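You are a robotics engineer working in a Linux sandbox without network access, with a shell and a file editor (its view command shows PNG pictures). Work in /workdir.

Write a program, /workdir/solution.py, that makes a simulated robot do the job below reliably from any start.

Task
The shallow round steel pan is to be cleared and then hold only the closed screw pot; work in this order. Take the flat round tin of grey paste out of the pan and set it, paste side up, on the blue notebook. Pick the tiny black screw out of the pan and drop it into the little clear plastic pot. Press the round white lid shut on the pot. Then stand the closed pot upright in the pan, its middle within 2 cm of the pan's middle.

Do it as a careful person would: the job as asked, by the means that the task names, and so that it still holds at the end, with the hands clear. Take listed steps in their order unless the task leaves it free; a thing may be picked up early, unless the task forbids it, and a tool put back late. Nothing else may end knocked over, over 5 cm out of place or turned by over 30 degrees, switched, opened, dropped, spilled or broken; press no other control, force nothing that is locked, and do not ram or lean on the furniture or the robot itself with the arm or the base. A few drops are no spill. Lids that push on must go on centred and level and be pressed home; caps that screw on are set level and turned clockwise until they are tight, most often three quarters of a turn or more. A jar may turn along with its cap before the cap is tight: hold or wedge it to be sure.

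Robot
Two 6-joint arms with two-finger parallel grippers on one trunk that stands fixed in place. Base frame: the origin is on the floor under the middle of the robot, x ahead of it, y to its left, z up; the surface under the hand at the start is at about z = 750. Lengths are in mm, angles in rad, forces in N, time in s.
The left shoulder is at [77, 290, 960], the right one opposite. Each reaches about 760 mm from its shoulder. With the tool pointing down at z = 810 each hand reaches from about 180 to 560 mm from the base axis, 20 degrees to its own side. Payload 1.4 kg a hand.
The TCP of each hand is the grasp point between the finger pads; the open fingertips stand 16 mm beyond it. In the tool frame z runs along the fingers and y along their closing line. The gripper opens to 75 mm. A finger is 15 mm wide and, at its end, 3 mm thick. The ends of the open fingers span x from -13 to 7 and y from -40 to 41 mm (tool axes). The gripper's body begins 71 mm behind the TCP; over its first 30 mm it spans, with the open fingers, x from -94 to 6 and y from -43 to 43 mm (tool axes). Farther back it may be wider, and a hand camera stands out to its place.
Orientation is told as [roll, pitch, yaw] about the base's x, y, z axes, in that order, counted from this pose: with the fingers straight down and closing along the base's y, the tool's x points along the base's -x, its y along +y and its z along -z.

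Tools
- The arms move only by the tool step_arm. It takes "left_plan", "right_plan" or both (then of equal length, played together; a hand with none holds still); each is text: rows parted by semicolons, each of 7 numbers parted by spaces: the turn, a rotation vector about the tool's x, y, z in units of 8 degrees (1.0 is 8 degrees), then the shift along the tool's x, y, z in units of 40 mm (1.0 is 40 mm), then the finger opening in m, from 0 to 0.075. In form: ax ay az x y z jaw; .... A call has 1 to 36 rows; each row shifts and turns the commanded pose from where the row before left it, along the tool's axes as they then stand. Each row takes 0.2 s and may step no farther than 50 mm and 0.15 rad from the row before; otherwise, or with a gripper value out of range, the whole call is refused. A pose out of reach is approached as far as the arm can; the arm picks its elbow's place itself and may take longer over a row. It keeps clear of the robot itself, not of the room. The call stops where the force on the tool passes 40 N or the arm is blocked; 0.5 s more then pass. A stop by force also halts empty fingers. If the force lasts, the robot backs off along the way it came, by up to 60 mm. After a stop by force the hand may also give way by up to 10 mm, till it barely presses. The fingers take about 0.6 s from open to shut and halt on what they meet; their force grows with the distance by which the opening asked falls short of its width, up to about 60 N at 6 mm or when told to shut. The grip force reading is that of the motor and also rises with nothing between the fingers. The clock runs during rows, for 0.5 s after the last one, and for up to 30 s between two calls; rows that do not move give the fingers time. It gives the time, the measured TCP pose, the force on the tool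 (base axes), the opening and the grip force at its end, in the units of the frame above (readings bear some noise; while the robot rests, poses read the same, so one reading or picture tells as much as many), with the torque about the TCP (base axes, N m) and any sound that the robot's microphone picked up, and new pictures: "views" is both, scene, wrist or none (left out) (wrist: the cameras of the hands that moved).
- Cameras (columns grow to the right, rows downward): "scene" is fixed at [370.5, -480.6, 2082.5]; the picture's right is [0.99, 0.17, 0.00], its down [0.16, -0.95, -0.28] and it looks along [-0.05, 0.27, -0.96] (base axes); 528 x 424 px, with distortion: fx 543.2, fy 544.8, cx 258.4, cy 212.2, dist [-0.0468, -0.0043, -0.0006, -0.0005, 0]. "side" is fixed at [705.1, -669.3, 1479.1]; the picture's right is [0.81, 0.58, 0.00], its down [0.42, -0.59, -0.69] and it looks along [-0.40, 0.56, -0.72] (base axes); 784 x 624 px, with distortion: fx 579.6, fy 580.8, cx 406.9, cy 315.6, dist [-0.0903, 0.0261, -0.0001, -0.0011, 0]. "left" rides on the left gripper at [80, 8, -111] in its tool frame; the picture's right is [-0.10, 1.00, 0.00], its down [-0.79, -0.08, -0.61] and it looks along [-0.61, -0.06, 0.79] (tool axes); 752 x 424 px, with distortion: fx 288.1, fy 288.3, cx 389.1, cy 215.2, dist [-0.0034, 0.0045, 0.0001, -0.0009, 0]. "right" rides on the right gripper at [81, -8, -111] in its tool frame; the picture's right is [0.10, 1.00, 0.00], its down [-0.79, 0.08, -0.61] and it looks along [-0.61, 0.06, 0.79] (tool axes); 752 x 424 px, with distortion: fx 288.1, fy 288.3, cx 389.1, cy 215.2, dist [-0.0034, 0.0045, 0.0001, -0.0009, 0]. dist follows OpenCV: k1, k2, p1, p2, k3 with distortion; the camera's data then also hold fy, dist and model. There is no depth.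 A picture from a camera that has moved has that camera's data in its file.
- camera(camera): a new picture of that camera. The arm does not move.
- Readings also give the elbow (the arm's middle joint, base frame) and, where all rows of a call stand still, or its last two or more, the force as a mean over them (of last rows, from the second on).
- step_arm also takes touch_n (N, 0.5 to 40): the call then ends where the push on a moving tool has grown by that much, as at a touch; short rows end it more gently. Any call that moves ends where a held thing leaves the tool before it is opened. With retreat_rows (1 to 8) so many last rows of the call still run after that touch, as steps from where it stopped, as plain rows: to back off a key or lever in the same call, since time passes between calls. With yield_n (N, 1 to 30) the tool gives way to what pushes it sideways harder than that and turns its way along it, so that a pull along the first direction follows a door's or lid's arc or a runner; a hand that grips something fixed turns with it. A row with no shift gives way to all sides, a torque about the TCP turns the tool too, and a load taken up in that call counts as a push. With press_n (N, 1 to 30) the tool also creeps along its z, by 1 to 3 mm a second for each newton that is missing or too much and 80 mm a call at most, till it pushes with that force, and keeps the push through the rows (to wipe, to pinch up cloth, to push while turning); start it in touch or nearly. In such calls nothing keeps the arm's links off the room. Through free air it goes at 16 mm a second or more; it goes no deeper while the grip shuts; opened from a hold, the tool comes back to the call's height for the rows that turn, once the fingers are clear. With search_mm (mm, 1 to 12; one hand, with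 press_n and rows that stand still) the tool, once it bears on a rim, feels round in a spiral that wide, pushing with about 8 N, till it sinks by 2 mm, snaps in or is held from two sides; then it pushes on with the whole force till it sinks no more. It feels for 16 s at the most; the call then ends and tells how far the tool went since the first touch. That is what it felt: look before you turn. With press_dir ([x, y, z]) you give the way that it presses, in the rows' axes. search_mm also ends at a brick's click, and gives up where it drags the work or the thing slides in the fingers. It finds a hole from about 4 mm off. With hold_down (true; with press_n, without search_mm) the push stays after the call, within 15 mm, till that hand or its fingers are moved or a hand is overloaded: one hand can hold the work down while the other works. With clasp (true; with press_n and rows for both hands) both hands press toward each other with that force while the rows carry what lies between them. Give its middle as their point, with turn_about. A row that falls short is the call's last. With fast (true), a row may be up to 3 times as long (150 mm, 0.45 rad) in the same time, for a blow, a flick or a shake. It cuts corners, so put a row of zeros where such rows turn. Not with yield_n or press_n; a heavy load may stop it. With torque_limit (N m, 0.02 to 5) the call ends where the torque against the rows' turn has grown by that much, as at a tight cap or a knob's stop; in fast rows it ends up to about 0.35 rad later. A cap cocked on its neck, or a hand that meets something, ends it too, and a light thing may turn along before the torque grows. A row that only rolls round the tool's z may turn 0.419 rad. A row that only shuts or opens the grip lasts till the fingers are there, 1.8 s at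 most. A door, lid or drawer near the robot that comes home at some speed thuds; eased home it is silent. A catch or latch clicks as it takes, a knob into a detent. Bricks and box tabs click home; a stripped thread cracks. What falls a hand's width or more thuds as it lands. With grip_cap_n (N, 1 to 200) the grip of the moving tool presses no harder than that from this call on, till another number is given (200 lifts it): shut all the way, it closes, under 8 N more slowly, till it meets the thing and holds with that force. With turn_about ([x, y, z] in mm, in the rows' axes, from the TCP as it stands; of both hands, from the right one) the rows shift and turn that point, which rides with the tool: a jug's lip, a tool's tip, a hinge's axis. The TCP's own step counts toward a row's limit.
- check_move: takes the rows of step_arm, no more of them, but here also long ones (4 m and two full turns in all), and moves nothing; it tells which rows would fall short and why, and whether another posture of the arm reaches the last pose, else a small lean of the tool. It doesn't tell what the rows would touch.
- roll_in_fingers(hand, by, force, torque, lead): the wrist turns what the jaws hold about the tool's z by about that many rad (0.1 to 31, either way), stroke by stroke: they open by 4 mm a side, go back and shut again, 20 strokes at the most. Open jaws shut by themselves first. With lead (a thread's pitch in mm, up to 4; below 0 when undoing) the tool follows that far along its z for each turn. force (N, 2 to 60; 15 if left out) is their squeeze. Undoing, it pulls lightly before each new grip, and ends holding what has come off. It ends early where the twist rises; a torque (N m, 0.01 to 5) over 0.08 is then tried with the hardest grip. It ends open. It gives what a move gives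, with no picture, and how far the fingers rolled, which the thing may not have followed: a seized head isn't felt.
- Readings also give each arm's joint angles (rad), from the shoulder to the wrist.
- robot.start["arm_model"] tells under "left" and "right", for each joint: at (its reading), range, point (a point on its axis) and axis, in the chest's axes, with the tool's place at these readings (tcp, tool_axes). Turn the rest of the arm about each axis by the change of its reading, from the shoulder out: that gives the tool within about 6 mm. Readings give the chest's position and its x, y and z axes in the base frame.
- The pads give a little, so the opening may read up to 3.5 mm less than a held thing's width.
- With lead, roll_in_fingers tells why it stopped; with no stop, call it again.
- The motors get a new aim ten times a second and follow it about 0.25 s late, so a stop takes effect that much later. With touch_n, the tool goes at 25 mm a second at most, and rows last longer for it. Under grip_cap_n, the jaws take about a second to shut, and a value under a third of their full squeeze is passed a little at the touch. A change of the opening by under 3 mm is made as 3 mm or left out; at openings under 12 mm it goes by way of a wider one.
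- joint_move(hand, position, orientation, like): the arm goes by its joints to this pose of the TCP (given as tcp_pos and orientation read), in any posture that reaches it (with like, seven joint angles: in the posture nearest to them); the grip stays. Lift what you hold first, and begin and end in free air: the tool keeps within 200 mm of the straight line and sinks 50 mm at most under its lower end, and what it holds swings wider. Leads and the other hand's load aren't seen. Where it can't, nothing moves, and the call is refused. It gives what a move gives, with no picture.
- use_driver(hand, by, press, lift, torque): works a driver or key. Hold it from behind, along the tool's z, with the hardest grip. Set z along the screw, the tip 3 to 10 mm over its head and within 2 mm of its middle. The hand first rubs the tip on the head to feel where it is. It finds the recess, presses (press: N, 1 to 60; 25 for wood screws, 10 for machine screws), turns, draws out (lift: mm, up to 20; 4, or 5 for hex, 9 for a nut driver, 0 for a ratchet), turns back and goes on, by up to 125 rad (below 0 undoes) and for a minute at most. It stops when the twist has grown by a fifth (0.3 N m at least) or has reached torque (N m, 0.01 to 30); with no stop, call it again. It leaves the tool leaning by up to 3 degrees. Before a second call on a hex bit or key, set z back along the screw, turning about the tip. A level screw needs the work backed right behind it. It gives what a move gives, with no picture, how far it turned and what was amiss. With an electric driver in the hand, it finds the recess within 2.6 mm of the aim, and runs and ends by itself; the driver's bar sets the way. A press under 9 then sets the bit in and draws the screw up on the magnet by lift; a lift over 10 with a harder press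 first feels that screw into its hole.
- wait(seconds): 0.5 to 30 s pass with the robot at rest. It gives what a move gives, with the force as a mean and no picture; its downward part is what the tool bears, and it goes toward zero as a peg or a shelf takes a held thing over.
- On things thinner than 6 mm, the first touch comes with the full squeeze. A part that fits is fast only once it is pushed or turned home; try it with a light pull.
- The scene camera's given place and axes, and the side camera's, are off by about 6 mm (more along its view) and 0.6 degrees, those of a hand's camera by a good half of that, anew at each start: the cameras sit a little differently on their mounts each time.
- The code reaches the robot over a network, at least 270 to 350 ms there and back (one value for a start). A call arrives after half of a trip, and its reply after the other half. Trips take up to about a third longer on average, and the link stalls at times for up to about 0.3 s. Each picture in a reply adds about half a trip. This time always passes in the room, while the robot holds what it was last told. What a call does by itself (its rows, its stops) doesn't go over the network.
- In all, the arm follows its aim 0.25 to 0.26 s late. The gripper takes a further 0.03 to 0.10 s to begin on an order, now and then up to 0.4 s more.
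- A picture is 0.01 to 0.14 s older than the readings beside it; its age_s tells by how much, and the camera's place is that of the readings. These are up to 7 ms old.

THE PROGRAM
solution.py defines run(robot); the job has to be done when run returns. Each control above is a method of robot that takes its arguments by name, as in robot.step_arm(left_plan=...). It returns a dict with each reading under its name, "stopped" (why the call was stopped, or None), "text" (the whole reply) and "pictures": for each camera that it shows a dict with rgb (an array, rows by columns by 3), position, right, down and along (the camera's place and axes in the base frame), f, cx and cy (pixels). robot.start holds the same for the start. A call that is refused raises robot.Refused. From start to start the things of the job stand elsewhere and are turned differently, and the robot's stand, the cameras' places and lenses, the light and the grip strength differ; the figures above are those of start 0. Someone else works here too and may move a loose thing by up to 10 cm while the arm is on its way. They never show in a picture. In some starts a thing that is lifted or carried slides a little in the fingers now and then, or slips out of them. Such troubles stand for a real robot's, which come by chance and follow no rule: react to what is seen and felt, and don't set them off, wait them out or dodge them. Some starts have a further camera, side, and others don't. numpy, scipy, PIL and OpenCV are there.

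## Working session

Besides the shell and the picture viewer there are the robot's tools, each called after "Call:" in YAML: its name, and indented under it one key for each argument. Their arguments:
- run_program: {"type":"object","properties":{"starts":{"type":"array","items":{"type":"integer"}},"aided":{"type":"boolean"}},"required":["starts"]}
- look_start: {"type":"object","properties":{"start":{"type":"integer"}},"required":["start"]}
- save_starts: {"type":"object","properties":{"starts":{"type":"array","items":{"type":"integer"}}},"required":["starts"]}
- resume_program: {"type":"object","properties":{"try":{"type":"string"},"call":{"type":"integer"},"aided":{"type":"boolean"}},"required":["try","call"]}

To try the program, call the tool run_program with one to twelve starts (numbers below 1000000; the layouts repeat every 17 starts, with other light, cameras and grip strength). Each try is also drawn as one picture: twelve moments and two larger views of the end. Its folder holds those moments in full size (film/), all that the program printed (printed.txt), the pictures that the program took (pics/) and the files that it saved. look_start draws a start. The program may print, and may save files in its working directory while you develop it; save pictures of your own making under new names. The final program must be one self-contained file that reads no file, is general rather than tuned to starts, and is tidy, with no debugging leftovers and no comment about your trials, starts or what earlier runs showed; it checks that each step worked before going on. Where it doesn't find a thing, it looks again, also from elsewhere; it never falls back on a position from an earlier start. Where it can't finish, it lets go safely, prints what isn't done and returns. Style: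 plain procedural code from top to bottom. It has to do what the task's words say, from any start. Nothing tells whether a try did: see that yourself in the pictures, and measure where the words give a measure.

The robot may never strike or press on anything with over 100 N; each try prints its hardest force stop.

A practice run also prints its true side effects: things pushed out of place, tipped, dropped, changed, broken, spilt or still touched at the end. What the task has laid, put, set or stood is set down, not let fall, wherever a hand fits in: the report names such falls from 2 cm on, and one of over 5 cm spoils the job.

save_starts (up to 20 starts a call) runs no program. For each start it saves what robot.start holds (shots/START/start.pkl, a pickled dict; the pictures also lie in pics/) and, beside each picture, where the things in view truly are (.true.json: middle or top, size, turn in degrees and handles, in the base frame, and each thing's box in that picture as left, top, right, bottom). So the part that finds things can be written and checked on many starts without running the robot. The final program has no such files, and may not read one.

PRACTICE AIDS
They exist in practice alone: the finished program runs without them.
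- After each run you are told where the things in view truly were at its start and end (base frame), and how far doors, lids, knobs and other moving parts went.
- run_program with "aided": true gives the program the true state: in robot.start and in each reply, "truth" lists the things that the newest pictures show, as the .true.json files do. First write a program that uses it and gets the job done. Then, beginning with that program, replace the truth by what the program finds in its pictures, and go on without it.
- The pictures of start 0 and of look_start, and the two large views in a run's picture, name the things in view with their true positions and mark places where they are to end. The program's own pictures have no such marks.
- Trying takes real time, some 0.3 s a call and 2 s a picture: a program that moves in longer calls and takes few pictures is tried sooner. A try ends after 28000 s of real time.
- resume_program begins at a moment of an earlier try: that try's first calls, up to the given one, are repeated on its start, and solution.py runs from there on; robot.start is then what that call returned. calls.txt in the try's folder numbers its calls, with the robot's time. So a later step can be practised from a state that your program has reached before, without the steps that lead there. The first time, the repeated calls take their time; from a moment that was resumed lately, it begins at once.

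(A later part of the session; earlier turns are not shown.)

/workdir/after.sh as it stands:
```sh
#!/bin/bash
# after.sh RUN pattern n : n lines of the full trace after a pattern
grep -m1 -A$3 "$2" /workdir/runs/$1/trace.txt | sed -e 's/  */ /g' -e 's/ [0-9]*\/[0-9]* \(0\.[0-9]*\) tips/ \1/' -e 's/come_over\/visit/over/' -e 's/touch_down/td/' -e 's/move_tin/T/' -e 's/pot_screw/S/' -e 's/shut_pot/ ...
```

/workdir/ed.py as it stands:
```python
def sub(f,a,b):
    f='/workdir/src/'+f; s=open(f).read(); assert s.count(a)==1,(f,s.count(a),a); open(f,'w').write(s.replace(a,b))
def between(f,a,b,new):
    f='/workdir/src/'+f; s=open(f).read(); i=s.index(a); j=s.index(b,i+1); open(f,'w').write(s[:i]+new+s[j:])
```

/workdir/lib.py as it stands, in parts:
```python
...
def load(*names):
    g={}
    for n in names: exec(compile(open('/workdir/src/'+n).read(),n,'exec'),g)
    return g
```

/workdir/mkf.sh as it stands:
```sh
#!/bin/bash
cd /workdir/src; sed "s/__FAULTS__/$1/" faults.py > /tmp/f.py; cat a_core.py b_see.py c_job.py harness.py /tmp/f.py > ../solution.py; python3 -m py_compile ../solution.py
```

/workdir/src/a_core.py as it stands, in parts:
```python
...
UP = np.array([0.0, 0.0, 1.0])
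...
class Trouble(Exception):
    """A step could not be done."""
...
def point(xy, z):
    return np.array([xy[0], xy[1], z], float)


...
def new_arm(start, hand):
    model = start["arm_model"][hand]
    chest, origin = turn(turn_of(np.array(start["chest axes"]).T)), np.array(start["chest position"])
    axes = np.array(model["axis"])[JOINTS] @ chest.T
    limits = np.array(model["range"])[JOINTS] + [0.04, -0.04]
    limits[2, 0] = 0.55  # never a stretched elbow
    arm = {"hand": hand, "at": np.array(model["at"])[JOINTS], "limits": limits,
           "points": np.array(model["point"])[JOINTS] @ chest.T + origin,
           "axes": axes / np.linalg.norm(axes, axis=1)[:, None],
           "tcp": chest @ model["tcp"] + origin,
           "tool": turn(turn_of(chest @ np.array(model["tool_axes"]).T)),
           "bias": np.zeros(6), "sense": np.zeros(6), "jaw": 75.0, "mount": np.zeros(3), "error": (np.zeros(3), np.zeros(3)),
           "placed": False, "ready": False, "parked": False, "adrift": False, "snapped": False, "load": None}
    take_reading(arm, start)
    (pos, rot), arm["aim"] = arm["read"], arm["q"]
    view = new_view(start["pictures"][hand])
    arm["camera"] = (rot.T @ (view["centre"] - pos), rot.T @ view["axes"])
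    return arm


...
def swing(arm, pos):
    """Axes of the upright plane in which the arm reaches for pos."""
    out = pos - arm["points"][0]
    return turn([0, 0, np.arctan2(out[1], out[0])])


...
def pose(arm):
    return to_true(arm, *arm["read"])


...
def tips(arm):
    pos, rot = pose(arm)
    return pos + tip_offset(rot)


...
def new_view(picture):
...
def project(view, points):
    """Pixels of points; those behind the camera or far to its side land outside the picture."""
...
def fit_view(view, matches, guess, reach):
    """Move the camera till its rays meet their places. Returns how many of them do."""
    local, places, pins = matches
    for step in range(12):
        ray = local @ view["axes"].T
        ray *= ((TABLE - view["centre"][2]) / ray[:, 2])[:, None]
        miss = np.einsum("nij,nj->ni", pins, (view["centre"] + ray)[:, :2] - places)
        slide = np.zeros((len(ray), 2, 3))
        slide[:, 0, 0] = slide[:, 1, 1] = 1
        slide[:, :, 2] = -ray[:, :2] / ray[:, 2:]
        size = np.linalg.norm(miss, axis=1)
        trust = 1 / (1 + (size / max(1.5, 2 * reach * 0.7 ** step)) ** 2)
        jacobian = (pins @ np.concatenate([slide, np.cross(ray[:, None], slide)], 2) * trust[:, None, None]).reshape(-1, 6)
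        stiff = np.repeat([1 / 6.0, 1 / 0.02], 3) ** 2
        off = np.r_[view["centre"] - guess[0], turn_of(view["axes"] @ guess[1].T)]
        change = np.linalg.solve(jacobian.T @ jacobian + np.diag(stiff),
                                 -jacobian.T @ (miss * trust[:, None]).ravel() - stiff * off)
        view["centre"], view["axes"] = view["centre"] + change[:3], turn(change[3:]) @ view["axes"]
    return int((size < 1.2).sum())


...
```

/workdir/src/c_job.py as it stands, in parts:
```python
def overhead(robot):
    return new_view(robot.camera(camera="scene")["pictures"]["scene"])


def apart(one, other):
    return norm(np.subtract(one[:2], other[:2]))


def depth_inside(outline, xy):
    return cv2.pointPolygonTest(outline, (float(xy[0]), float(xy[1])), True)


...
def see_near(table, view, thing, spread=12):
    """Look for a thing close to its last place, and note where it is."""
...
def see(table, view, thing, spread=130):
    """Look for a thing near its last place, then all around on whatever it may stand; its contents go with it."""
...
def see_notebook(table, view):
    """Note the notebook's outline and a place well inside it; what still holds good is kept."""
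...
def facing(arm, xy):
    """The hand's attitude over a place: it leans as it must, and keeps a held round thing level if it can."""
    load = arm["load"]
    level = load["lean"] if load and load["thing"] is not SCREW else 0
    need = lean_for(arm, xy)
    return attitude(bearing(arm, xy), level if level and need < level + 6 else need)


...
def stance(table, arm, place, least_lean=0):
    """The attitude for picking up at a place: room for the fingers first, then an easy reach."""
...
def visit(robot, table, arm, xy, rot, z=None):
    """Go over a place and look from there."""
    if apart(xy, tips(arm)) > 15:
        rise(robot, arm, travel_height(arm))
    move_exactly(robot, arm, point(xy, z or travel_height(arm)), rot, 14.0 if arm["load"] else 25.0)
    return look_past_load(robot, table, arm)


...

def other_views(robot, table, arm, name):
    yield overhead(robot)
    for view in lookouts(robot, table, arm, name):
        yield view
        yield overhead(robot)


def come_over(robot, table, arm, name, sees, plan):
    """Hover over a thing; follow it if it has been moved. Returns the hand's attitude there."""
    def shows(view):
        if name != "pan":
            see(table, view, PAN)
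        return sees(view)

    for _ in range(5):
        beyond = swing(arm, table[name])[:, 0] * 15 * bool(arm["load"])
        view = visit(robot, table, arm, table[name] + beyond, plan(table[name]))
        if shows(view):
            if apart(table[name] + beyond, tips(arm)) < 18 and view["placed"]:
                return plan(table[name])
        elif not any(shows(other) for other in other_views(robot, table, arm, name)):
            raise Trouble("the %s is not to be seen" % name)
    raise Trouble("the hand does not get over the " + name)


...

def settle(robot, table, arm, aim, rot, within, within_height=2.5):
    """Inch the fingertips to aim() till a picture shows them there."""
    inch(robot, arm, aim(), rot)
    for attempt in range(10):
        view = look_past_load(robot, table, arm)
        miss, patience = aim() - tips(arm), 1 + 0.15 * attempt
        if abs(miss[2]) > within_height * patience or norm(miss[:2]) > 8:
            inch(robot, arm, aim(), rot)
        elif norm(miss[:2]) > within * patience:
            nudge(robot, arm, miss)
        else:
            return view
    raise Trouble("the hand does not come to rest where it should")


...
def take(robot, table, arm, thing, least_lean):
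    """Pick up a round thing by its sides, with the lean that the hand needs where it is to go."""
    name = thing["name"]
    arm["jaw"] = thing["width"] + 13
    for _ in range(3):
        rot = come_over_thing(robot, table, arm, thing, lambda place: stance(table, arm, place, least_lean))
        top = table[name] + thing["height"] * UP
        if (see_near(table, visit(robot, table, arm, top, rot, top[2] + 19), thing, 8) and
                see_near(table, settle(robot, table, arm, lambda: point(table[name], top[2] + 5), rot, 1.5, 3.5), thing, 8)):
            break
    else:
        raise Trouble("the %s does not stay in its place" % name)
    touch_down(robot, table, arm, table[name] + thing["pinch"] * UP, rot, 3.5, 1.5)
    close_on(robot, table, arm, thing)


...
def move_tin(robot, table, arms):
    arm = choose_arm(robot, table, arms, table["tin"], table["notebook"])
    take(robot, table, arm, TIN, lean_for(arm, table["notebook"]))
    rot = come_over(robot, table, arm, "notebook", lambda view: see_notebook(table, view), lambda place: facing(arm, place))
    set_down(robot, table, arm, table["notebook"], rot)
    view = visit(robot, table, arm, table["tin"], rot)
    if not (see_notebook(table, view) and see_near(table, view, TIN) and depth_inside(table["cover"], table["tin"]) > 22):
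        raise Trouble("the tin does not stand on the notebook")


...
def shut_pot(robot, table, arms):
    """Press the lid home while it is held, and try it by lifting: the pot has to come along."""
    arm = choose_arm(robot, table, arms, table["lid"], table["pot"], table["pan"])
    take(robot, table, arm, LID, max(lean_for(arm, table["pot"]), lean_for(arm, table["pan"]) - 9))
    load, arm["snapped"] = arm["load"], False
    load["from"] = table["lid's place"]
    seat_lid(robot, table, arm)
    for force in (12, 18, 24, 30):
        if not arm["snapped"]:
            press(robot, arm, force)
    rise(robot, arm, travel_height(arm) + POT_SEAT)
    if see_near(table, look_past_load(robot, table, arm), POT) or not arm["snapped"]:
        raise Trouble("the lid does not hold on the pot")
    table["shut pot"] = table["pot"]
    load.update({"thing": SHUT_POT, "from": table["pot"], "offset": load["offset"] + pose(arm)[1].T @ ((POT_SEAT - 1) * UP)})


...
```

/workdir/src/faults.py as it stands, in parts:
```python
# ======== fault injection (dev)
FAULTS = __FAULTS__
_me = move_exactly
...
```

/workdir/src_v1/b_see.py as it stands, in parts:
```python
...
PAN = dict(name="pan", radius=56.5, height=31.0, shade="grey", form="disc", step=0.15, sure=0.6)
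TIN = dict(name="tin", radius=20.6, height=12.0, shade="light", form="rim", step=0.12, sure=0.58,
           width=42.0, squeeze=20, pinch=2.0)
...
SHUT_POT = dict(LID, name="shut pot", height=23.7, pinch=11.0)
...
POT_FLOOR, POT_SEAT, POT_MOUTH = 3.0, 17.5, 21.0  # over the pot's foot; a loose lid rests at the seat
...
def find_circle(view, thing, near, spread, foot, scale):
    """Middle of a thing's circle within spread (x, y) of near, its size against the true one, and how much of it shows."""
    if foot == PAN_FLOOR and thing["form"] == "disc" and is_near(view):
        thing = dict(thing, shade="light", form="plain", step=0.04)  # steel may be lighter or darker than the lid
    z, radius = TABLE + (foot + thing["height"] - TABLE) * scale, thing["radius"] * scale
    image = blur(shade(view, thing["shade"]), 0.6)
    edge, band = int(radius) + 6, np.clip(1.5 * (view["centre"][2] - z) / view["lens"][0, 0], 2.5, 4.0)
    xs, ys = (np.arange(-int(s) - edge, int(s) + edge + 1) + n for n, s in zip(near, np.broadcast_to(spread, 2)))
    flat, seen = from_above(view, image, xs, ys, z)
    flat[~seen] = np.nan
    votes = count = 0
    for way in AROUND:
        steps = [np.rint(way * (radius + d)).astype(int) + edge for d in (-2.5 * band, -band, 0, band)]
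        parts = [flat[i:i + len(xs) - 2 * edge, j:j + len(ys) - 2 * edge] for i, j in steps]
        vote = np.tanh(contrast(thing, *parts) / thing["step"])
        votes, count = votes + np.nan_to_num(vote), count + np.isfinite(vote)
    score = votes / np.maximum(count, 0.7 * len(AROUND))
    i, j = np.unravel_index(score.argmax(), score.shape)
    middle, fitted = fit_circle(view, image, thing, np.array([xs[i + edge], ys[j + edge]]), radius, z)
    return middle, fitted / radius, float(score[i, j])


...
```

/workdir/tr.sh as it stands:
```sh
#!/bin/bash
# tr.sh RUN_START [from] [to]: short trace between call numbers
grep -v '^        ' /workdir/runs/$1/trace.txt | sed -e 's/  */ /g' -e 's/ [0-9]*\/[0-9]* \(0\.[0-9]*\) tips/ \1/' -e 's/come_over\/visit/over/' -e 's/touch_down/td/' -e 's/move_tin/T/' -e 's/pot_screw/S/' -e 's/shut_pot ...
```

```bash
cd /workdir && python3 - <<'E'
from ed import *
sub('a_core.py','''           "bias": np.zeros(6), "sense": np.zeros(6), "jaw": 75.0, "mount": np.zeros(3), "error": (np.zeros(3), np.zeros(3)),
           "placed": False, "ready": False, "parked": False, "adrift": False, "snapped": False, "load": None}
''','''           "bias": np.zeros(6), "sense": np.zeros(6), "mount": np.zeros(3), "error": (np.zeros(3), np.zeros(3)),
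           "placed": False, "ready": False, "parked": False, "adrift": False, "snapped": False,
           "jaw": 75.0, "load": None}
''')
sub('a_core.py','''        jacobian = (pins @ np.concatenate([slide, np.cross(ray[:, None], slide)], 2) * trust[:, None, None]).reshape(-1, 6)
''','''        jacobian = pins @ np.concatenate([slide, np.cross(ray[:, None], slide)], 2)
        jacobian = (jacobian * trust[:, None, None]).reshape(-1, 6)
''')
sub('b_see.py','''"""Middle of a thing's circle within spread (x, y) of near, its size against the true one, and how much of it shows."""''','''"""Middle of a thing's circle within spread (x, y) of near, its relative size, and how much of it shows."""''')
sub('c_job.py','''        if (see_near(table, visit(robot, table, arm, top, rot, top[2] + 19), thing, 8) and
                see_near(table, settle(robot, table, arm, lambda: point(table[name], top[2] + 5), rot, 1.5, 3.5), thing, 8)):
            break
''','''        if see_near(table, visit(robot, table, arm, top, rot, top[2] + 19), thing, 8):
            view = settle(robot, table, arm, lambda: point(table[name], top[2] + 5), rot, 1.5, 3.5)
            if see_near(table, view, thing, 8):
                break
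''')
sub('c_job.py','''    rot = come_over(robot, table, arm, "notebook", lambda view: see_notebook(table, view), lambda place: facing(arm, place))
''','''    rot = come_over(robot, table, arm, "notebook", lambda view: see_notebook(table, view))
''')
sub('c_job.py','''    if not (see_notebook(table, view) and see_near(table, view, TIN) and depth_inside(table["cover"], table["tin"]) > 22):
''','''    seen = see_notebook(table, view) and see_near(table, view, TIN)
    if not seen or depth_inside(table["cover"], table["tin"]) < 22:
''')
sub('c_job.py','''    load.update({"thing": SHUT_POT, "from": table["pot"], "offset": load["offset"] + pose(arm)[1].T @ ((POT_SEAT - 1) * UP)})
''','''    load["thing"], load["from"] = SHUT_POT, table["pot"]
    load["offset"] = load["offset"] + pose(arm)[1].T @ ((POT_SEAT - 1) * UP)
''')
between('c_job.py','def come_over(','def settle(','''def come_over(robot, table, arm, name, sees, plan=facing):
    """Hover over a thing; follow it if it has been moved. Returns the hand's attitude there."""
    for _ in range(5):
        beyond = swing(arm, table[name])[:, 0] * 15 * bool(arm["load"])
        first = visit(robot, table, arm, table[name] + beyond, plan(arm, table[name]))
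        for view in further_views(robot, table, arm, name, first):
            if name != "pan":
                see(table, view, PAN)
            if sees(view):
                break
        else:
            raise Trouble("the %s is not to be seen" % name)
        if view is first and view["placed"] and apart(table[name] + beyond, tips(arm)) < 18:
            return plan(arm, table[name])
    raise Trouble("the hand does not get over the " + name)


def come_over_thing(robot, table, arm, thing, plan=facing):
    return come_over(robot, table, arm, thing["name"], lambda view: see(table, view, thing), plan)


''')
sub('c_job.py','''def other_views(robot, table, arm, name):
    yield overhead(robot)
''','''def further_views(robot, table, arm, name, first):
    """As many pictures as it takes to find a thing: the first one, then in turn from above and from around it."""
    yield first
    yield overhead(robot)
''')
sub('c_job.py','lambda place: stance(table, arm, place, least_lean))','lambda arm, place: stance(table, arm, place, least_lean))')
E
awk 'length>120{print FILENAME":"FNR": "$0}' src/a_core.py src/b_see.py src/c_job.py; ./mkf.sh "['move full pot','move pan','tin']"; wc -l src/a_core.py src/b_see.py src/c_job.py
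```

```text
  449 src/a_core.py
  162 src/b_see.py
  526 src/c_job.py
 1137 total
```

Call:
run_program:
  starts: [5,163,164,165,166,167]
  aided: true

```text
start 5: the program ran to its end; ended at 436 s after 177 calls; force stops 0; side effects: none; picture: runs/024_start5/film.png
truly, at the start (base frame, mm): thermal paste tin middle [500.0, 53.0, 766.0], turned 90.0 degrees; notebook middle [460.0, -205.0, 756.0], turned 78.0 degrees; screw pot middle [466.0, 297.0, 761.0], turned 84.0 degrees; parts dish top [500.0, 70.0, 760.0], turned 90.0 degrees; screw pot lid middle [420.0, 190.0, 754.0], turned 90.0 degrees; steel parts dish middle [500.0, 70.0, 766.0], turned 90.0 degrees
truly, at the end (base frame, mm): thermal paste tin middle [461.0, -202.0, 769.0], turned 78.0 degrees; notebook middle [460.0, -205.0, 756.0], turned 78.0 degrees; screw pot middle [500.0, 69.0, 771.0], turned 56.0 degrees; parts dish top [500.0, 70.0, 761.0], turned 90.0 degrees
truly, parts that move: test button slides from 0 (shut) to 2 (open) mm: -0 at the start, -0 to -0 on the way, -0 at the end; erase button slides from 0 (shut) to 2 (open) mm: -0 at the start, -0 to -0 on the way, -0 at the end
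While setting the tin on the notebook: injected drop of the tin.
   [call 154 t=377.6] heard: snap
The job is done.
cpu 34

start 163: the program ran to its end; ended at 354 s after 138 calls; force stops 0; side effects: none; picture: runs/024_start163/film.png
truly, at the start (base frame, mm): thermal paste tin middle [400.0, -47.0, 766.0], turned 90.0 degrees; notebook middle [350.0, -280.0, 756.0], turned 70.0 degrees; screw pot middle [323.0, 194.0, 761.0], turned 95.0 degrees; parts dish top [400.0, -30.0, 760.0], turned 90.0 degrees; steel parts dish middle [400.0, -30.0, 766.0], turned 90.0 degrees; screw pot lid middle [320.0, 90.0, 754.0], turned 90.0 degrees; paste spreader middle [560.0, -133.0, 754.0], turned 94.0 degrees; cleaning cloth middle [565.0, -392.0, 751.0], its own corners [[645.0, -431.0, 751.0], [643.0, -431.0, 752.0], [485.0, -427.0, 752.0], [486.0, -428.0, 751.0]], 54% lying open; laptop charging plug middle [635.0, 189.0, 755.0], turned -180.0 degrees
truly, at the end (base frame, mm): thermal paste tin middle [351.0, -278.0, 769.0], turned 30.0 degrees; notebook middle [350.0, -280.0, 756.0], turned 70.0 degrees; screw pot middle [400.0, -30.0, 771.0], turned 75.0 degrees; parts dish top [400.0, -30.0, 761.0], turned 90.0 degrees; cleaning cloth middle [565.0, -392.0, 751.0], its own corners [[645.0, -431.0, 751.0], [643.0, -431.0, 752.0], [485.0, -427.0, 752.0], [486.0, -428.0, 751.0]], 54% lying open; test button middle [590.0, 512.0, 785.0], slid to -0.0 (shut 0.0, open 2.0); drive tester middle [575.0, 575.0, 768.0], turned 90.0 degrees; erase button middle [614.0, 512.0, 785.0], slid to -0.0 (shut 0.0, open 2.0); charger lead middle [621.0, 398.0, 753.0]
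truly, parts that move: test button slides from 0 (shut) to 2 (open) mm: -0 at the start, -0 to -0 on the way, -0 at the end; erase button slides from 0 (shut) to 2 (open) mm: -0 at the start, -0 to -0 on the way, -0 at the end
While setting the tin on the notebook: injected drop of the tin.
   [call 121 t=308.6] heard: snap
The job is done.
cpu 26

start 164: the program ran to its end; ended at 355 s after 137 calls; force stops 0; side effects: none; picture: runs/024_start164/film.png
truly, at the start (base frame, mm): thermal paste tin middle [450.0, 3.0, 766.0], turned 90.0 degrees; notebook middle [330.0, -229.0, 756.0], turned 6.0 degrees; screw pot middle [437.0, 193.0, 761.0], turned -119.0 degrees; parts dish top [450.0, 20.0, 760.0], turned 90.0 degrees; screw pot lid middle [370.0, 140.0, 754.0], turned 90.0 degrees; steel parts dish middle [450.0, 20.0, 766.0], turned 90.0 degrees; paste spreader middle [610.0, -82.0, 754.0], turned 94.0 degrees; laptop charging plug middle [685.0, 239.0, 755.0], turned -180.0 degrees; cleaning cloth middle [615.0, -342.0, 751.0], its own corners [[695.0, -381.0, 751.0], [694.0, -381.0, 752.0], [535.0, -377.0, 752.0], [536.0, -378.0, 751.0]], 54% lying open
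truly, at the end (base frame, mm): thermal paste tin middle [335.0, -228.0, 769.0], turned 27.0 degrees; notebook middle [330.0, -229.0, 756.0], turned 6.0 degrees; screw pot middle [451.0, 19.0, 771.0], turned -141.0 degrees; parts dish top [450.0, 20.0, 761.0], turned 90.0 degrees; cleaning cloth middle [615.0, -342.0, 751.0], its own corners [[695.0, -381.0, 751.0], [694.0, -381.0, 752.0], [535.0, -377.0, 752.0], [536.0, -378.0, 751.0]], 54% lying open; test button middle [640.0, 562.0, 785.0], slid to -0.0 (shut 0.0, open 2.0); charger lead middle [670.0, 449.0, 753.0]; drive tester middle [625.0, 625.0, 768.0], turned 90.0 degrees; erase button middle [664.0, 562.0, 785.0], slid to -0.0 (shut 0.0, open 2.0)
truly, parts that move: test button slides from 0 (shut) to 2 (open) mm: -0 at the start, -0 to -0 on the way, -0 at the end; erase button slides from 0 (shut) to 2 (open) mm: -0 at the start, -0 to -0 on the way, -0 at the end
While setting the tin on the notebook: injected drop of the tin.
   [call 121 t=311.0] heard: snap
The job is done.
cpu 27

start 165: the program ran to its end; ended at 488 s after 185 calls; force stops 0; side effects: none; picture: runs/024_start165/film.png
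truly, at the start (base frame, mm): thermal paste tin middle [450.0, 53.0, 766.0], turned 90.0 degrees; notebook middle [367.0, -164.0, 756.0], turned 50.0 degrees; screw pot middle [471.0, 331.0, 761.0], turned -144.0 degrees; parts dish top [450.0, 70.0, 760.0], turned 90.0 degrees; screw pot lid middle [370.0, 190.0, 754.0], turned 90.0 degrees; steel parts dish middle [450.0, 70.0, 766.0], turned 90.0 degrees; paste spreader middle [610.0, -32.0, 754.0], turned 94.0 degrees; laptop charging plug middle [685.0, 289.0, 755.0], turned -180.0 degrees
truly, at the end (base frame, mm): thermal paste tin middle [369.0, -163.0, 769.0], turned 52.0 degrees; notebook middle [367.0, -164.0, 756.0], turned 50.0 degrees; screw pot middle [451.0, 69.0, 771.0], turned 180.0 degrees; parts dish top [450.0, 70.0, 761.0], turned 90.0 degrees; cleaning cloth middle [615.0, -292.0, 751.0], its own corners [[695.0, -331.0, 751.0], [694.0, -331.0, 752.0], [535.0, -327.0, 752.0], [536.0, -328.0, 751.0]], 54% lying open; test button middle [640.0, 612.0, 785.0], slid to -0.0 (shut 0.0, open 2.0)
truly, parts that move: test button slides from 0 (shut) to 2 (open) mm: -0 at the start, -0 to -0 on the way, -0 at the end; erase button slides from 0 (shut) to 2 (open) mm: -0 at the start, -0 to -0 on the way, -0 at the end
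While setting the tin on the notebook: injected drop of the tin.
While setting the tin on the notebook: the tin does not stay in its place.
   [call 166 t=434.1] heard: snap
The job is done.
cpu 36

start 166: the program ran to its end; ended at 378 s after 144 calls; force stops 0; side effects: none; picture: runs/024_start166/film.png
truly, at the start (base frame, mm): thermal paste tin middle [400.0, 53.0, 766.0], turned 90.0 degrees; notebook middle [340.0, -134.0, 756.0], turned -101.0 degrees; screw pot middle [468.0, 189.0, 761.0], turned -120.0 degrees; parts dish top [400.0, 70.0, 760.0], turned 90.0 degrees; screw pot lid middle [320.0, 190.0, 754.0], turned 90.0 degrees; steel parts dish middle [400.0, 70.0, 766.0], turned 90.0 degrees; paste spreader middle [560.0, -32.0, 754.0], turned 94.0 degrees; laptop charging plug middle [635.0, 289.0, 755.0], turned -180.0 degrees; cleaning cloth middle [565.0, -292.0, 751.0], its own corners [[645.0, -331.0, 751.0], [644.0, -331.0, 752.0], [485.0, -327.0, 752.0], [486.0, -328.0, 751.0]], 54% lying open
truly, at the end (base frame, mm): thermal paste tin middle [339.0, -134.0, 769.0], turned 83.0 degrees; notebook middle [340.0, -134.0, 756.0], turned -101.0 degrees; screw pot middle [397.0, 72.0, 771.0], turned -138.0 degrees; parts dish top [400.0, 70.0, 761.0], turned 90.0 degrees; cleaning cloth middle [565.0, -292.0, 751.0], its own corners [[645.0, -331.0, 751.0], [644.0, -331.0, 752.0], [485.0, -327.0, 752.0], [486.0, -328.0, 751.0]], 54% lying open; screw pot lid middle [397.0, 72.0, 781.0], turned 79.0 degrees; charger lead middle [620.0, 499.0, 753.0]; steel parts dish middle [400.0, 70.0, 766.0], turned 90.0 degrees; laptop charging plug middle [635.0, 289.0, 755.0], turned -180.0 degrees; drive tester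 middle [575.0, 675.0, 768.0], turned 90.0 degrees
truly, parts that move: test button slides from 0 (shut) to 2 (open) mm: -0 at the start, -0 to -0 on the way, -0 at the end; erase button slides from 0 (shut) to 2 (open) mm: -0 at the start, -0 to -0 on the way, -0 at the end
While setting the tin on the notebook: injected drop of the tin.
   [call 127 t=330.9] heard: snap
The job is done.
cpu 28

start 167: the program ran to its end; ended at 393 s after 146 calls; force stops 0; side effects: none; picture: runs/024_start167/film.png
truly, at the start (base frame, mm): thermal paste tin middle [450.0, 3.0, 766.0], turned 90.0 degrees; notebook middle [370.0, -266.0, 756.0], turned -59.0 degrees; screw pot middle [497.0, 162.0, 761.0], turned 106.0 degrees; parts dish top [450.0, 20.0, 760.0], turned 90.0 degrees; screw pot lid middle [370.0, 140.0, 754.0], turned 90.0 degrees; steel parts dish middle [450.0, 20.0, 766.0], turned 90.0 degrees; laptop charging plug middle [685.0, 239.0, 755.0], turned -180.0 degrees; paste spreader middle [610.0, -82.0, 754.0], turned 94.0 degrees
truly, at the end (base frame, mm): thermal paste tin middle [372.0, -268.0, 769.0], turned 35.0 degrees; notebook middle [370.0, -266.0, 756.0], turned -59.0 degrees; screw pot middle [452.0, 20.0, 771.0], turned 87.0 degrees; parts dish top [450.0, 20.0, 761.0], turned 90.0 degrees; cleaning cloth middle [615.0, -342.0, 751.0], its own corners [[695.0, -381.0, 751.0], [694.0, -381.0, 752.0], [535.0, -377.0, 752.0], [536.0, -378.0, 751.0]], 54% lying open; charger lead middle [670.0, 449.0, 753.0]
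truly, parts that move: test button slides from 0 (shut) to 2 (open) mm: -0 at the start, -0 to -0 on the way, -0 at the end
While setting the tin on the notebook: injected drop of the tin.
   [call 123 t=333.6] heard: snap
The job is done.
cpu 29
```

```bash
cd /workdir && cat > src/skip.py <<'E'

move_tin_ = move_tin
pot_screw = lambda *a: None
E
sed "s/__FAULTS__/['lid','shut pot']/" src/faults.py > /tmp/f.py; cat src/a_core.py src/b_see.py src/c_job.py src/harness.py /tmp/f.py src/skip.py > solution.py; python3 -m py_compile solution.py
```

```text
(no output)
```

Call:
run_program:
  starts: [168,169,170,171,172,173]
  aided: true

```text
start 168: the program ran to its end; ended at 472 s after 180 calls; force stops 0; side effects: screw pot tipped; picture: runs/025_start168/film.png
truly, at the start (base frame, mm): thermal paste tin middle [400.0, 3.0, 766.0], turned 90.0 degrees; notebook middle [400.0, -195.0, 757.0], turned 104.0 degrees; screw pot middle [464.0, 245.0, 761.0], turned 114.0 degrees; parts dish top [400.0, 20.0, 760.0], turned 90.0 degrees; screw pot lid middle [320.0, 140.0, 754.0], turned 90.0 degrees; steel parts dish middle [400.0, 20.0, 766.0], turned 90.0 degrees; paste spreader middle [560.0, -82.0, 754.0], turned 94.0 degrees; laptop charging plug middle [635.0, 239.0, 755.0], turned -180.0 degrees; cleaning cloth middle [565.0, -342.0, 751.0], its own corners [[645.0, -381.0, 751.0], [644.0, -381.0, 752.0], [485.0, -377.0, 752.0], [486.0, -378.0, 751.0]], 54% lying open; charger lead middle [620.0, 449.0, 753.0]
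truly, at the end (base frame, mm): thermal paste tin middle [401.0, -191.0, 769.0], turned 35.0 degrees; notebook middle [400.0, -195.0, 757.0], turned 104.0 degrees; cover screw middle [400.0, 38.0, 762.0], turned 90.0 degrees; screw pot middle [458.0, 65.0, 766.0], turned 127.0 degrees; parts dish top [400.0, 20.0, 760.0], turned 90.0 degrees; cleaning cloth middle [565.0, -342.0, 751.0], its own corners [[645.0, -381.0, 751.0], [644.0, -381.0, 752.0], [485.0, -377.0, 752.0], [486.0, -378.0, 751.0]], 54% lying open; test button middle [590.0, 562.0, 785.0], slid to -0.0 (shut 0.0, open 2.0); drive tester middle [575.0, 625.0, 768.0], turned 90.0 degrees; charger lead middle [620.0, 449.0, 753.0]; erase button middle [614.0, 562.0, 785.0], slid to -0.0 (shut 0.0, open 2.0)
truly, parts that move: test button slides from 0 (shut) to 2 (open) mm: -0 at the start, -0 to -0 on the way, -0 at the end; erase button slides from 0 (shut) to 2 (open) mm: -0 at the start, -0 to -0 on the way, -0 at the end
While pressing the lid shut: injected drop of the lid.
   [call 92 t=223.8] heard: snap
While standing the pot in the pan: injected drop of the shut pot.
While standing the pot in the pan: the shut pot does not stay in its place.
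While standing the pot in the pan: the shut pot does not stay in its place.
While standing the pot in the pan: the shut pot is not in the fingers.
While standing the pot in the pan: the shut pot is not in the fingers.
Not done: standing the pot in the pan.
cpu 31

start 169: the program ran to its end; ended at 361 s after 146 calls; force stops 0; side effects: none; picture: runs/025_start169/film.png
truly, at the start (base frame, mm): thermal paste tin middle [500.0, 3.0, 766.0], turned 90.0 degrees; notebook middle [364.0, -145.0, 756.0], turned -82.0 degrees; screw pot middle [527.0, 300.0, 761.0], turned 109.0 degrees; parts dish top [500.0, 20.0, 760.0], turned 90.0 degrees; screw pot lid middle [420.0, 140.0, 754.0], turned 90.0 degrees; steel parts dish middle [500.0, 20.0, 766.0], turned 90.0 degrees; paste spreader middle [660.0, -83.0, 754.0], turned 94.0 degrees
truly, at the end (base frame, mm): thermal paste tin middle [366.0, -148.0, 769.0], turned 84.0 degrees; notebook middle [364.0, -145.0, 756.0], turned -82.0 degrees; cover screw middle [500.0, 38.0, 762.0], turned 90.0 degrees; screw pot middle [501.0, 19.0, 771.0], turned 72.0 degrees; parts dish top [500.0, 20.0, 760.0], turned 90.0 degrees
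truly, parts that move: test button slides from 0 (shut) to 2 (open) mm: -0 at the start, -0 to -0 on the way, -0 at the end; erase button slides from 0 (shut) to 2 (open) mm: -0 at the start, -0 to -0 on the way, -0 at the end
While pressing the lid shut: injected drop of the lid.
   [call 106 t=250.6] heard: snap
While standing the pot in the pan: injected drop of the shut pot.
The job is done.
cpu 25

start 170: the program ran to its end; ended at 403 s after 145 calls; force stops 0; side effects: screw pot tipped; picture: runs/025_start170/film.png
truly, at the start (base frame, mm): thermal paste tin middle [450.0, -47.0, 766.0], turned 90.0 degrees; notebook middle [377.0, -351.0, 756.0], turned -63.0 degrees; screw pot middle [487.0, 154.0, 761.0], turned 17.0 degrees; parts dish top [450.0, -30.0, 760.0], turned 90.0 degrees; screw pot lid middle [370.0, 90.0, 754.0], turned 90.0 degrees; steel parts dish middle [450.0, -30.0, 766.0], turned 90.0 degrees; paste spreader middle [610.0, -132.0, 754.0], turned 94.0 degrees
truly, at the end (base frame, mm): thermal paste tin middle [379.0, -350.0, 769.0], turned -4.0 degrees; notebook middle [377.0, -351.0, 756.0], turned -63.0 degrees; cover screw middle [450.0, -12.0, 762.0], turned 90.0 degrees; screw pot middle [445.0, -26.0, 776.0], turned -8.0 degrees; parts dish top [450.0, -30.0, 760.0], turned 90.0 degrees; cleaning cloth middle [615.0, -392.0, 751.0], its own corners [[695.0, -431.0, 751.0], [694.0, -431.0, 752.0], [535.0, -427.0, 752.0], [536.0, -428.0, 751.0]], 54% lying open
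truly, parts that move: test button slides from 0 (shut) to 2 (open) mm: -0 at the start, -0 to -0 on the way, -0 at the end; erase button slides from 0 (shut) to 2 (open) mm: -0 at the start, -0 to -0 on the way, -0 at the end
While pressing the lid shut: injected drop of the lid.
   [call 84 t=219.4] heard: snap
While standing the pot in the pan: injected drop of the shut pot.
The job is done.
cpu 27

start 171: the program ran to its end; ended at 486 s after 185 calls; force stops 0; side effects: screw pot tipped; picture: runs/025_start171/film.png
truly, at the start (base frame, mm): thermal paste tin middle [400.0, -47.0, 766.0], turned 90.0 degrees; notebook middle [306.0, -187.0, 756.0], turned 92.0 degrees; screw pot middle [381.0, 141.0, 761.0], turned -68.0 degrees; parts dish top [400.0, -30.0, 760.0], turned 90.0 degrees; screw pot lid middle [320.0, 90.0, 754.0], turned 90.0 degrees; steel parts dish middle [400.0, -30.0, 766.0], turned 90.0 degrees; paste spreader middle [560.0, -133.0, 754.0], turned 94.0 degrees; laptop charging plug middle [635.0, 189.0, 755.0], turned -180.0 degrees; cleaning cloth middle [565.0, -392.0, 751.0], its own corners [[645.0, -431.0, 751.0], [643.0, -431.0, 752.0], [485.0, -427.0, 752.0], [486.0, -428.0, 751.0]], 54% lying open
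truly, at the end (base frame, mm): thermal paste tin middle [303.0, -184.0, 769.0], turned 49.0 degrees; notebook middle [306.0, -187.0, 756.0], turned 92.0 degrees; cover screw middle [400.0, -12.0, 762.0], turned 90.0 degrees; screw pot middle [420.0, 62.0, 766.0], turned -109.0 degrees; parts dish top [400.0, -30.0, 760.0], turned 90.0 degrees; cleaning cloth middle [565.0, -392.0, 751.0], its own corners [[645.0, -431.0, 751.0], [643.0, -431.0, 752.0], [485.0, -427.0, 752.0], [486.0, -428.0, 751.0]], 54% lying open; charger lead middle [621.0, 398.0, 753.0]; screw pot lid middle [428.0, 58.0, 768.0], turned 68.0 degrees
truly, parts that move: test button slides from 0 (shut) to 2 (open) mm: -0 at the start, -0 to -0 on the way, -0 at the end; erase button slides from 0 (shut) to 2 (open) mm: -0 at the start, -0 to -0 on the way, -0 at the end
While pressing the lid shut: injected drop of the lid.
   [call 89 t=219.5] heard: snap
While standing the pot in the pan: injected drop of the shut pot.
While standing the pot in the pan: the hand does not get over the shut pot.
While standing the pot in the pan: the hand does not get over the shut pot.
While standing the pot in the pan: the hand does not get over the shut pot.
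While standing the pot in the pan: the hand does not get over the shut pot.
Not done: standing the pot in the pan.
cpu 33

start 172: the program ran to its end; ended at 743 s after 289 calls; force stops 0; side effects: screw pot tipped; picture: runs/025_start172/film.png
truly, at the start (base frame, mm): thermal paste tin middle [400.0, 3.0, 766.0], turned 90.0 degrees; notebook middle [303.0, -222.0, 756.0], turned 74.0 degrees; screw pot middle [352.0, 205.0, 761.0], turned 57.0 degrees; parts dish top [400.0, 20.0, 760.0], turned 90.0 degrees; screw pot lid middle [320.0, 140.0, 754.0], turned 90.0 degrees; steel parts dish middle [400.0, 20.0, 766.0], turned 90.0 degrees; paste spreader middle [560.0, -82.0, 754.0], turned 94.0 degrees; cleaning cloth middle [565.0, -342.0, 751.0], its own corners [[645.0, -381.0, 751.0], [644.0, -381.0, 752.0], [485.0, -377.0, 752.0], [486.0, -378.0, 751.0]], 54% lying open; laptop charging plug middle [635.0, 239.0, 755.0], turned -180.0 degrees
truly, at the end (base frame, mm): thermal paste tin middle [302.0, -220.0, 769.0], turned 37.0 degrees; notebook middle [303.0, -222.0, 756.0], turned 74.0 degrees; screw pot middle [424.0, 9.0, 774.0], turned 71.0 degrees; parts dish top [400.0, 20.0, 760.0], turned 90.0 degrees; cleaning cloth middle [565.0, -342.0, 751.0], its own corners [[645.0, -381.0, 751.0], [644.0, -381.0, 752.0], [485.0, -377.0, 752.0], [486.0, -378.0, 751.0]], 54% lying open; charger lead middle [620.0, 449.0, 753.0]
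truly, parts that move: test button slides from 0 (shut) to 2 (open) mm: -0 at the start, -0 to -0 on the way, -0 at the end; erase button slides from 0 (shut) to 2 (open) mm: -0 at the start, -0 to -0 on the way, -0 at the end
While pressing the lid shut: injected drop of the lid.
   [call 100 t=244.1] heard: snap
While standing the pot in the pan: injected drop of the shut pot.
While standing the pot in the pan: the hand does not get over the shut pot.
While standing the pot in the pan: the hand does not get over the shut pot.
While standing the pot in the pan: the hand does not get over the shut pot.
While standing the pot in the pan: the hand does not get over the shut pot.
Not done: standing the pot in the pan.
cpu 52

start 173: the program ran to its end; ended at 602 s after 237 calls; force stops 0; side effects: none; picture: runs/025_start173/film.png
truly, at the start (base frame, mm): thermal paste tin middle [400.0, 3.0, 766.0], turned 90.0 degrees; notebook middle [337.0, -263.0, 756.0], turned -104.0 degrees; screw pot middle [485.0, 252.0, 761.0], turned 25.0 degrees; parts dish top [400.0, 20.0, 760.0], turned 90.0 degrees; screw pot lid middle [320.0, 140.0, 754.0], turned 90.0 degrees; steel parts dish middle [400.0, 20.0, 766.0], turned 90.0 degrees; laptop charging plug middle [635.0, 239.0, 755.0], turned -180.0 degrees; paste spreader middle [560.0, -83.0, 754.0], turned 94.0 degrees; charger lead middle [621.0, 448.0, 753.0]
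truly, at the end (base frame, mm): thermal paste tin middle [335.0, -267.0, 769.0], turned 26.0 degrees; notebook middle [337.0, -263.0, 756.0], turned -104.0 degrees; cover screw middle [397.0, 43.0, 762.0], turned -3.0 degrees; screw pot middle [404.0, 16.0, 771.0], turned -29.0 degrees; parts dish top [399.0, 20.0, 760.0], turned 88.0 degrees; cleaning cloth middle [565.0, -342.0, 751.0], its own corners [[645.0, -381.0, 751.0], [643.0, -381.0, 752.0], [485.0, -377.0, 752.0], [486.0, -378.0, 751.0]], 54% lying open; test button middle [590.0, 562.0, 785.0], slid to -0.0 (shut 0.0, open 2.0); charger lead middle [621.0, 448.0, 753.0]; erase button middle [614.0, 562.0, 785.0], slid to -0.0 (shut 0.0, open 2.0); drive tester middle [575.0, 625.0, 768.0], turned 90.0 degrees
truly, parts that move: test button slides from 0 (shut) to 2 (open) mm: -0 at the start, -0 to -0 on the way, -0 at the end; erase button slides from 0 (shut) to 2 (open) mm: -0 at the start, -0 to -0 on the way, -0 at the end
   [call 36 t=93.1] row 10 (right hand): the held thing left the tool
While setting the tin on the notebook: the right arm stopped: stopped in row 10 (right hand): the held thing left the tool; the commanded pose is now the measured one.
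While pressing the lid shut: injected drop of the lid.
   [call 139 t=342.5] heard: snap
While standing the pot in the pan: the pot hangs by the very edge of its lid.
While standing the pot in the pan: injected drop of the shut pot.
While standing the pot in the pan: the shut pot does not stay in its place.
The job is done.
cpu 43
```

```bash
cd /workdir && ./after.sh 025_start170 'INJECTED drop of shut' 60 | grep -v 'pan 1\|  *pot (scene)' | cut -c1-135 | tail -32; ./tr.sh 025_start173 30 44 | cut -c1-130
```

```text
 shut pot 130 f750 -> [509.8 26.7] r1.003 s0.66
 shut pot 30 f760 -> [451.5 -21. ] r1.030 s0.50
 shut pot 130 f763 -> [497.3 18.5] r0.915 s0.60
107 l P/take/over 0.69 [509.3 26.6 822.3] l21 g48.8 |
 shut pot 12 f750 -> [508.5 25.8] r0.980 s0.63
109 l P/take/visit 0.64 [506.2 25.1 792.1] l21 g48.8 |
 shut pot 8 f750 -> [510.3 27. ] r1.008 s0.71
111 l P/take/settle 0.57 [509.3 26.9 776.4] l22 g48.8 |
 shut pot 8 f750 -> [513.4 28.8] r0.988 s0.55
113 l P/take/td 0.52 [514.8 28.3 761. ] l21 g48.8 |
115 l P/take/close_on 0.59 [513.8 29.2 758.1] l21 g36.3 | lid[510, 31, 769]/72
119 l P/over 0.58 [465.5 -35.6 796. ] l21 g36.3 | pot[455, -28, 803]/72 lid[462, -34, 806]/72
 slide -1.5 s0.57
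121 l P/set_down/settle 0.63 [455.2 -32.1 775.4] l21 g36.3 | pot[444, -24, 783]/72 lid[451, -30, 786]/72
123 l P/set_down/td 0.64 [455.4 -34.1 768.9] l21 g36.3 | pot[445, -26, 776]/72 lid[452, -32, 779]/72
125 l P/set_down/td 0.69 [455.6 -34.3 769. ] l20 g36.3 | pot[445, -26, 776]/73 lid[452, -33, 779]/73
130 l P/lookouts/visit 0.70 [453.7 -34.3 818.8] l15 g49.2 | pot[445, -26, 776]/72 lid[452, -32, 779]/72
 shut pot 12 f760 -> [440.7 -36.3] r1.026 s0.29
132 l P/lookouts/visit 0.70 [477.8 -52.3 821.8] l18 g49.2 |
 shut pot 12 f760 -> [456.2 -34.7] r0.981 s0.48
134 l P/lookouts/visit 0.72 [512.2 12.5 824.2] l18 g49.2 |
 shut pot 12 f760 -> [445.6 -32.3] r0.989 s0.41
136 l P/lookouts/visit 0.57 [419.9 -92.2 813. ] l17 g49.2 |
 shut pot 12 f760 -> [444.5 -20.6] r1.015 s0.34
139 l P/lookouts/visit 0.80 [453.2 72.6 823.8] l4 g49.2 |
 shut pot 12 f760 -> [443.1 -37.2] r1.058 s0.51
141 l P/lookouts/visit 0.66 [348.6 -45.1 816.1] l3 g49.2 |
 shut pot 12 f760 -> [455.9 -36.2] r1.038 s0.48
143 l P/lookouts/visit 0.73 [354.7 50.9 822. ] l3 g49.2 |
 shut pot 12 f760 -> [455.4 -34.4] r0.979 s0.67
>>> The job is done.
>>> cpu 27
 31 r T/take/settle 0.94 [398.3 4.4 779.1] l3 g55.1 |
 33 r T/take/td 0.95 [399.1 4.8 762.2] l3 g55.1 |
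 35 r T/take/close_on 0.96 [399.1 4.6 760.3] l3 g41.1 | tin[401, 3, 766]/0
>>> [call 36 t=93.1] row 10 (right hand): the held thing left the tool
>>> While setting the tin on the notebook: the right arm stopped: stopped in row 10 (right hand): the held thing left the tool; th
```

```bash
cd /workdir && python3 - <<'E'
import pickle,numpy as np,cv2
exec(open('src/a_core.py').read())
T=[]
for r in ('025_start170','025_start169','025_start172','023_start160'):
    s,log,V=pickle.load(open('runs/%s/log.pkl'%r,'rb')); v=V[-1]
    w=new_view(log[v['call']][2]['pictures'][v['hand']]); w['centre'],w['axes']=v['centre'],v['axes']
    u=project(w,v['places']['pan']+[0,0,25]).astype(int); im=np.pad(w['rgb'],((100,100),(100,100),(0,0)))[u[1]:u[1]+200,u[0]:u[0]+200]
    T.append(cv2.resize(im,None,fx=1.5,fy=1.5))
cv2.imwrite('v/a44.png',np.hstack(T)[...,::-1])
E
```

```text
(no output)
```

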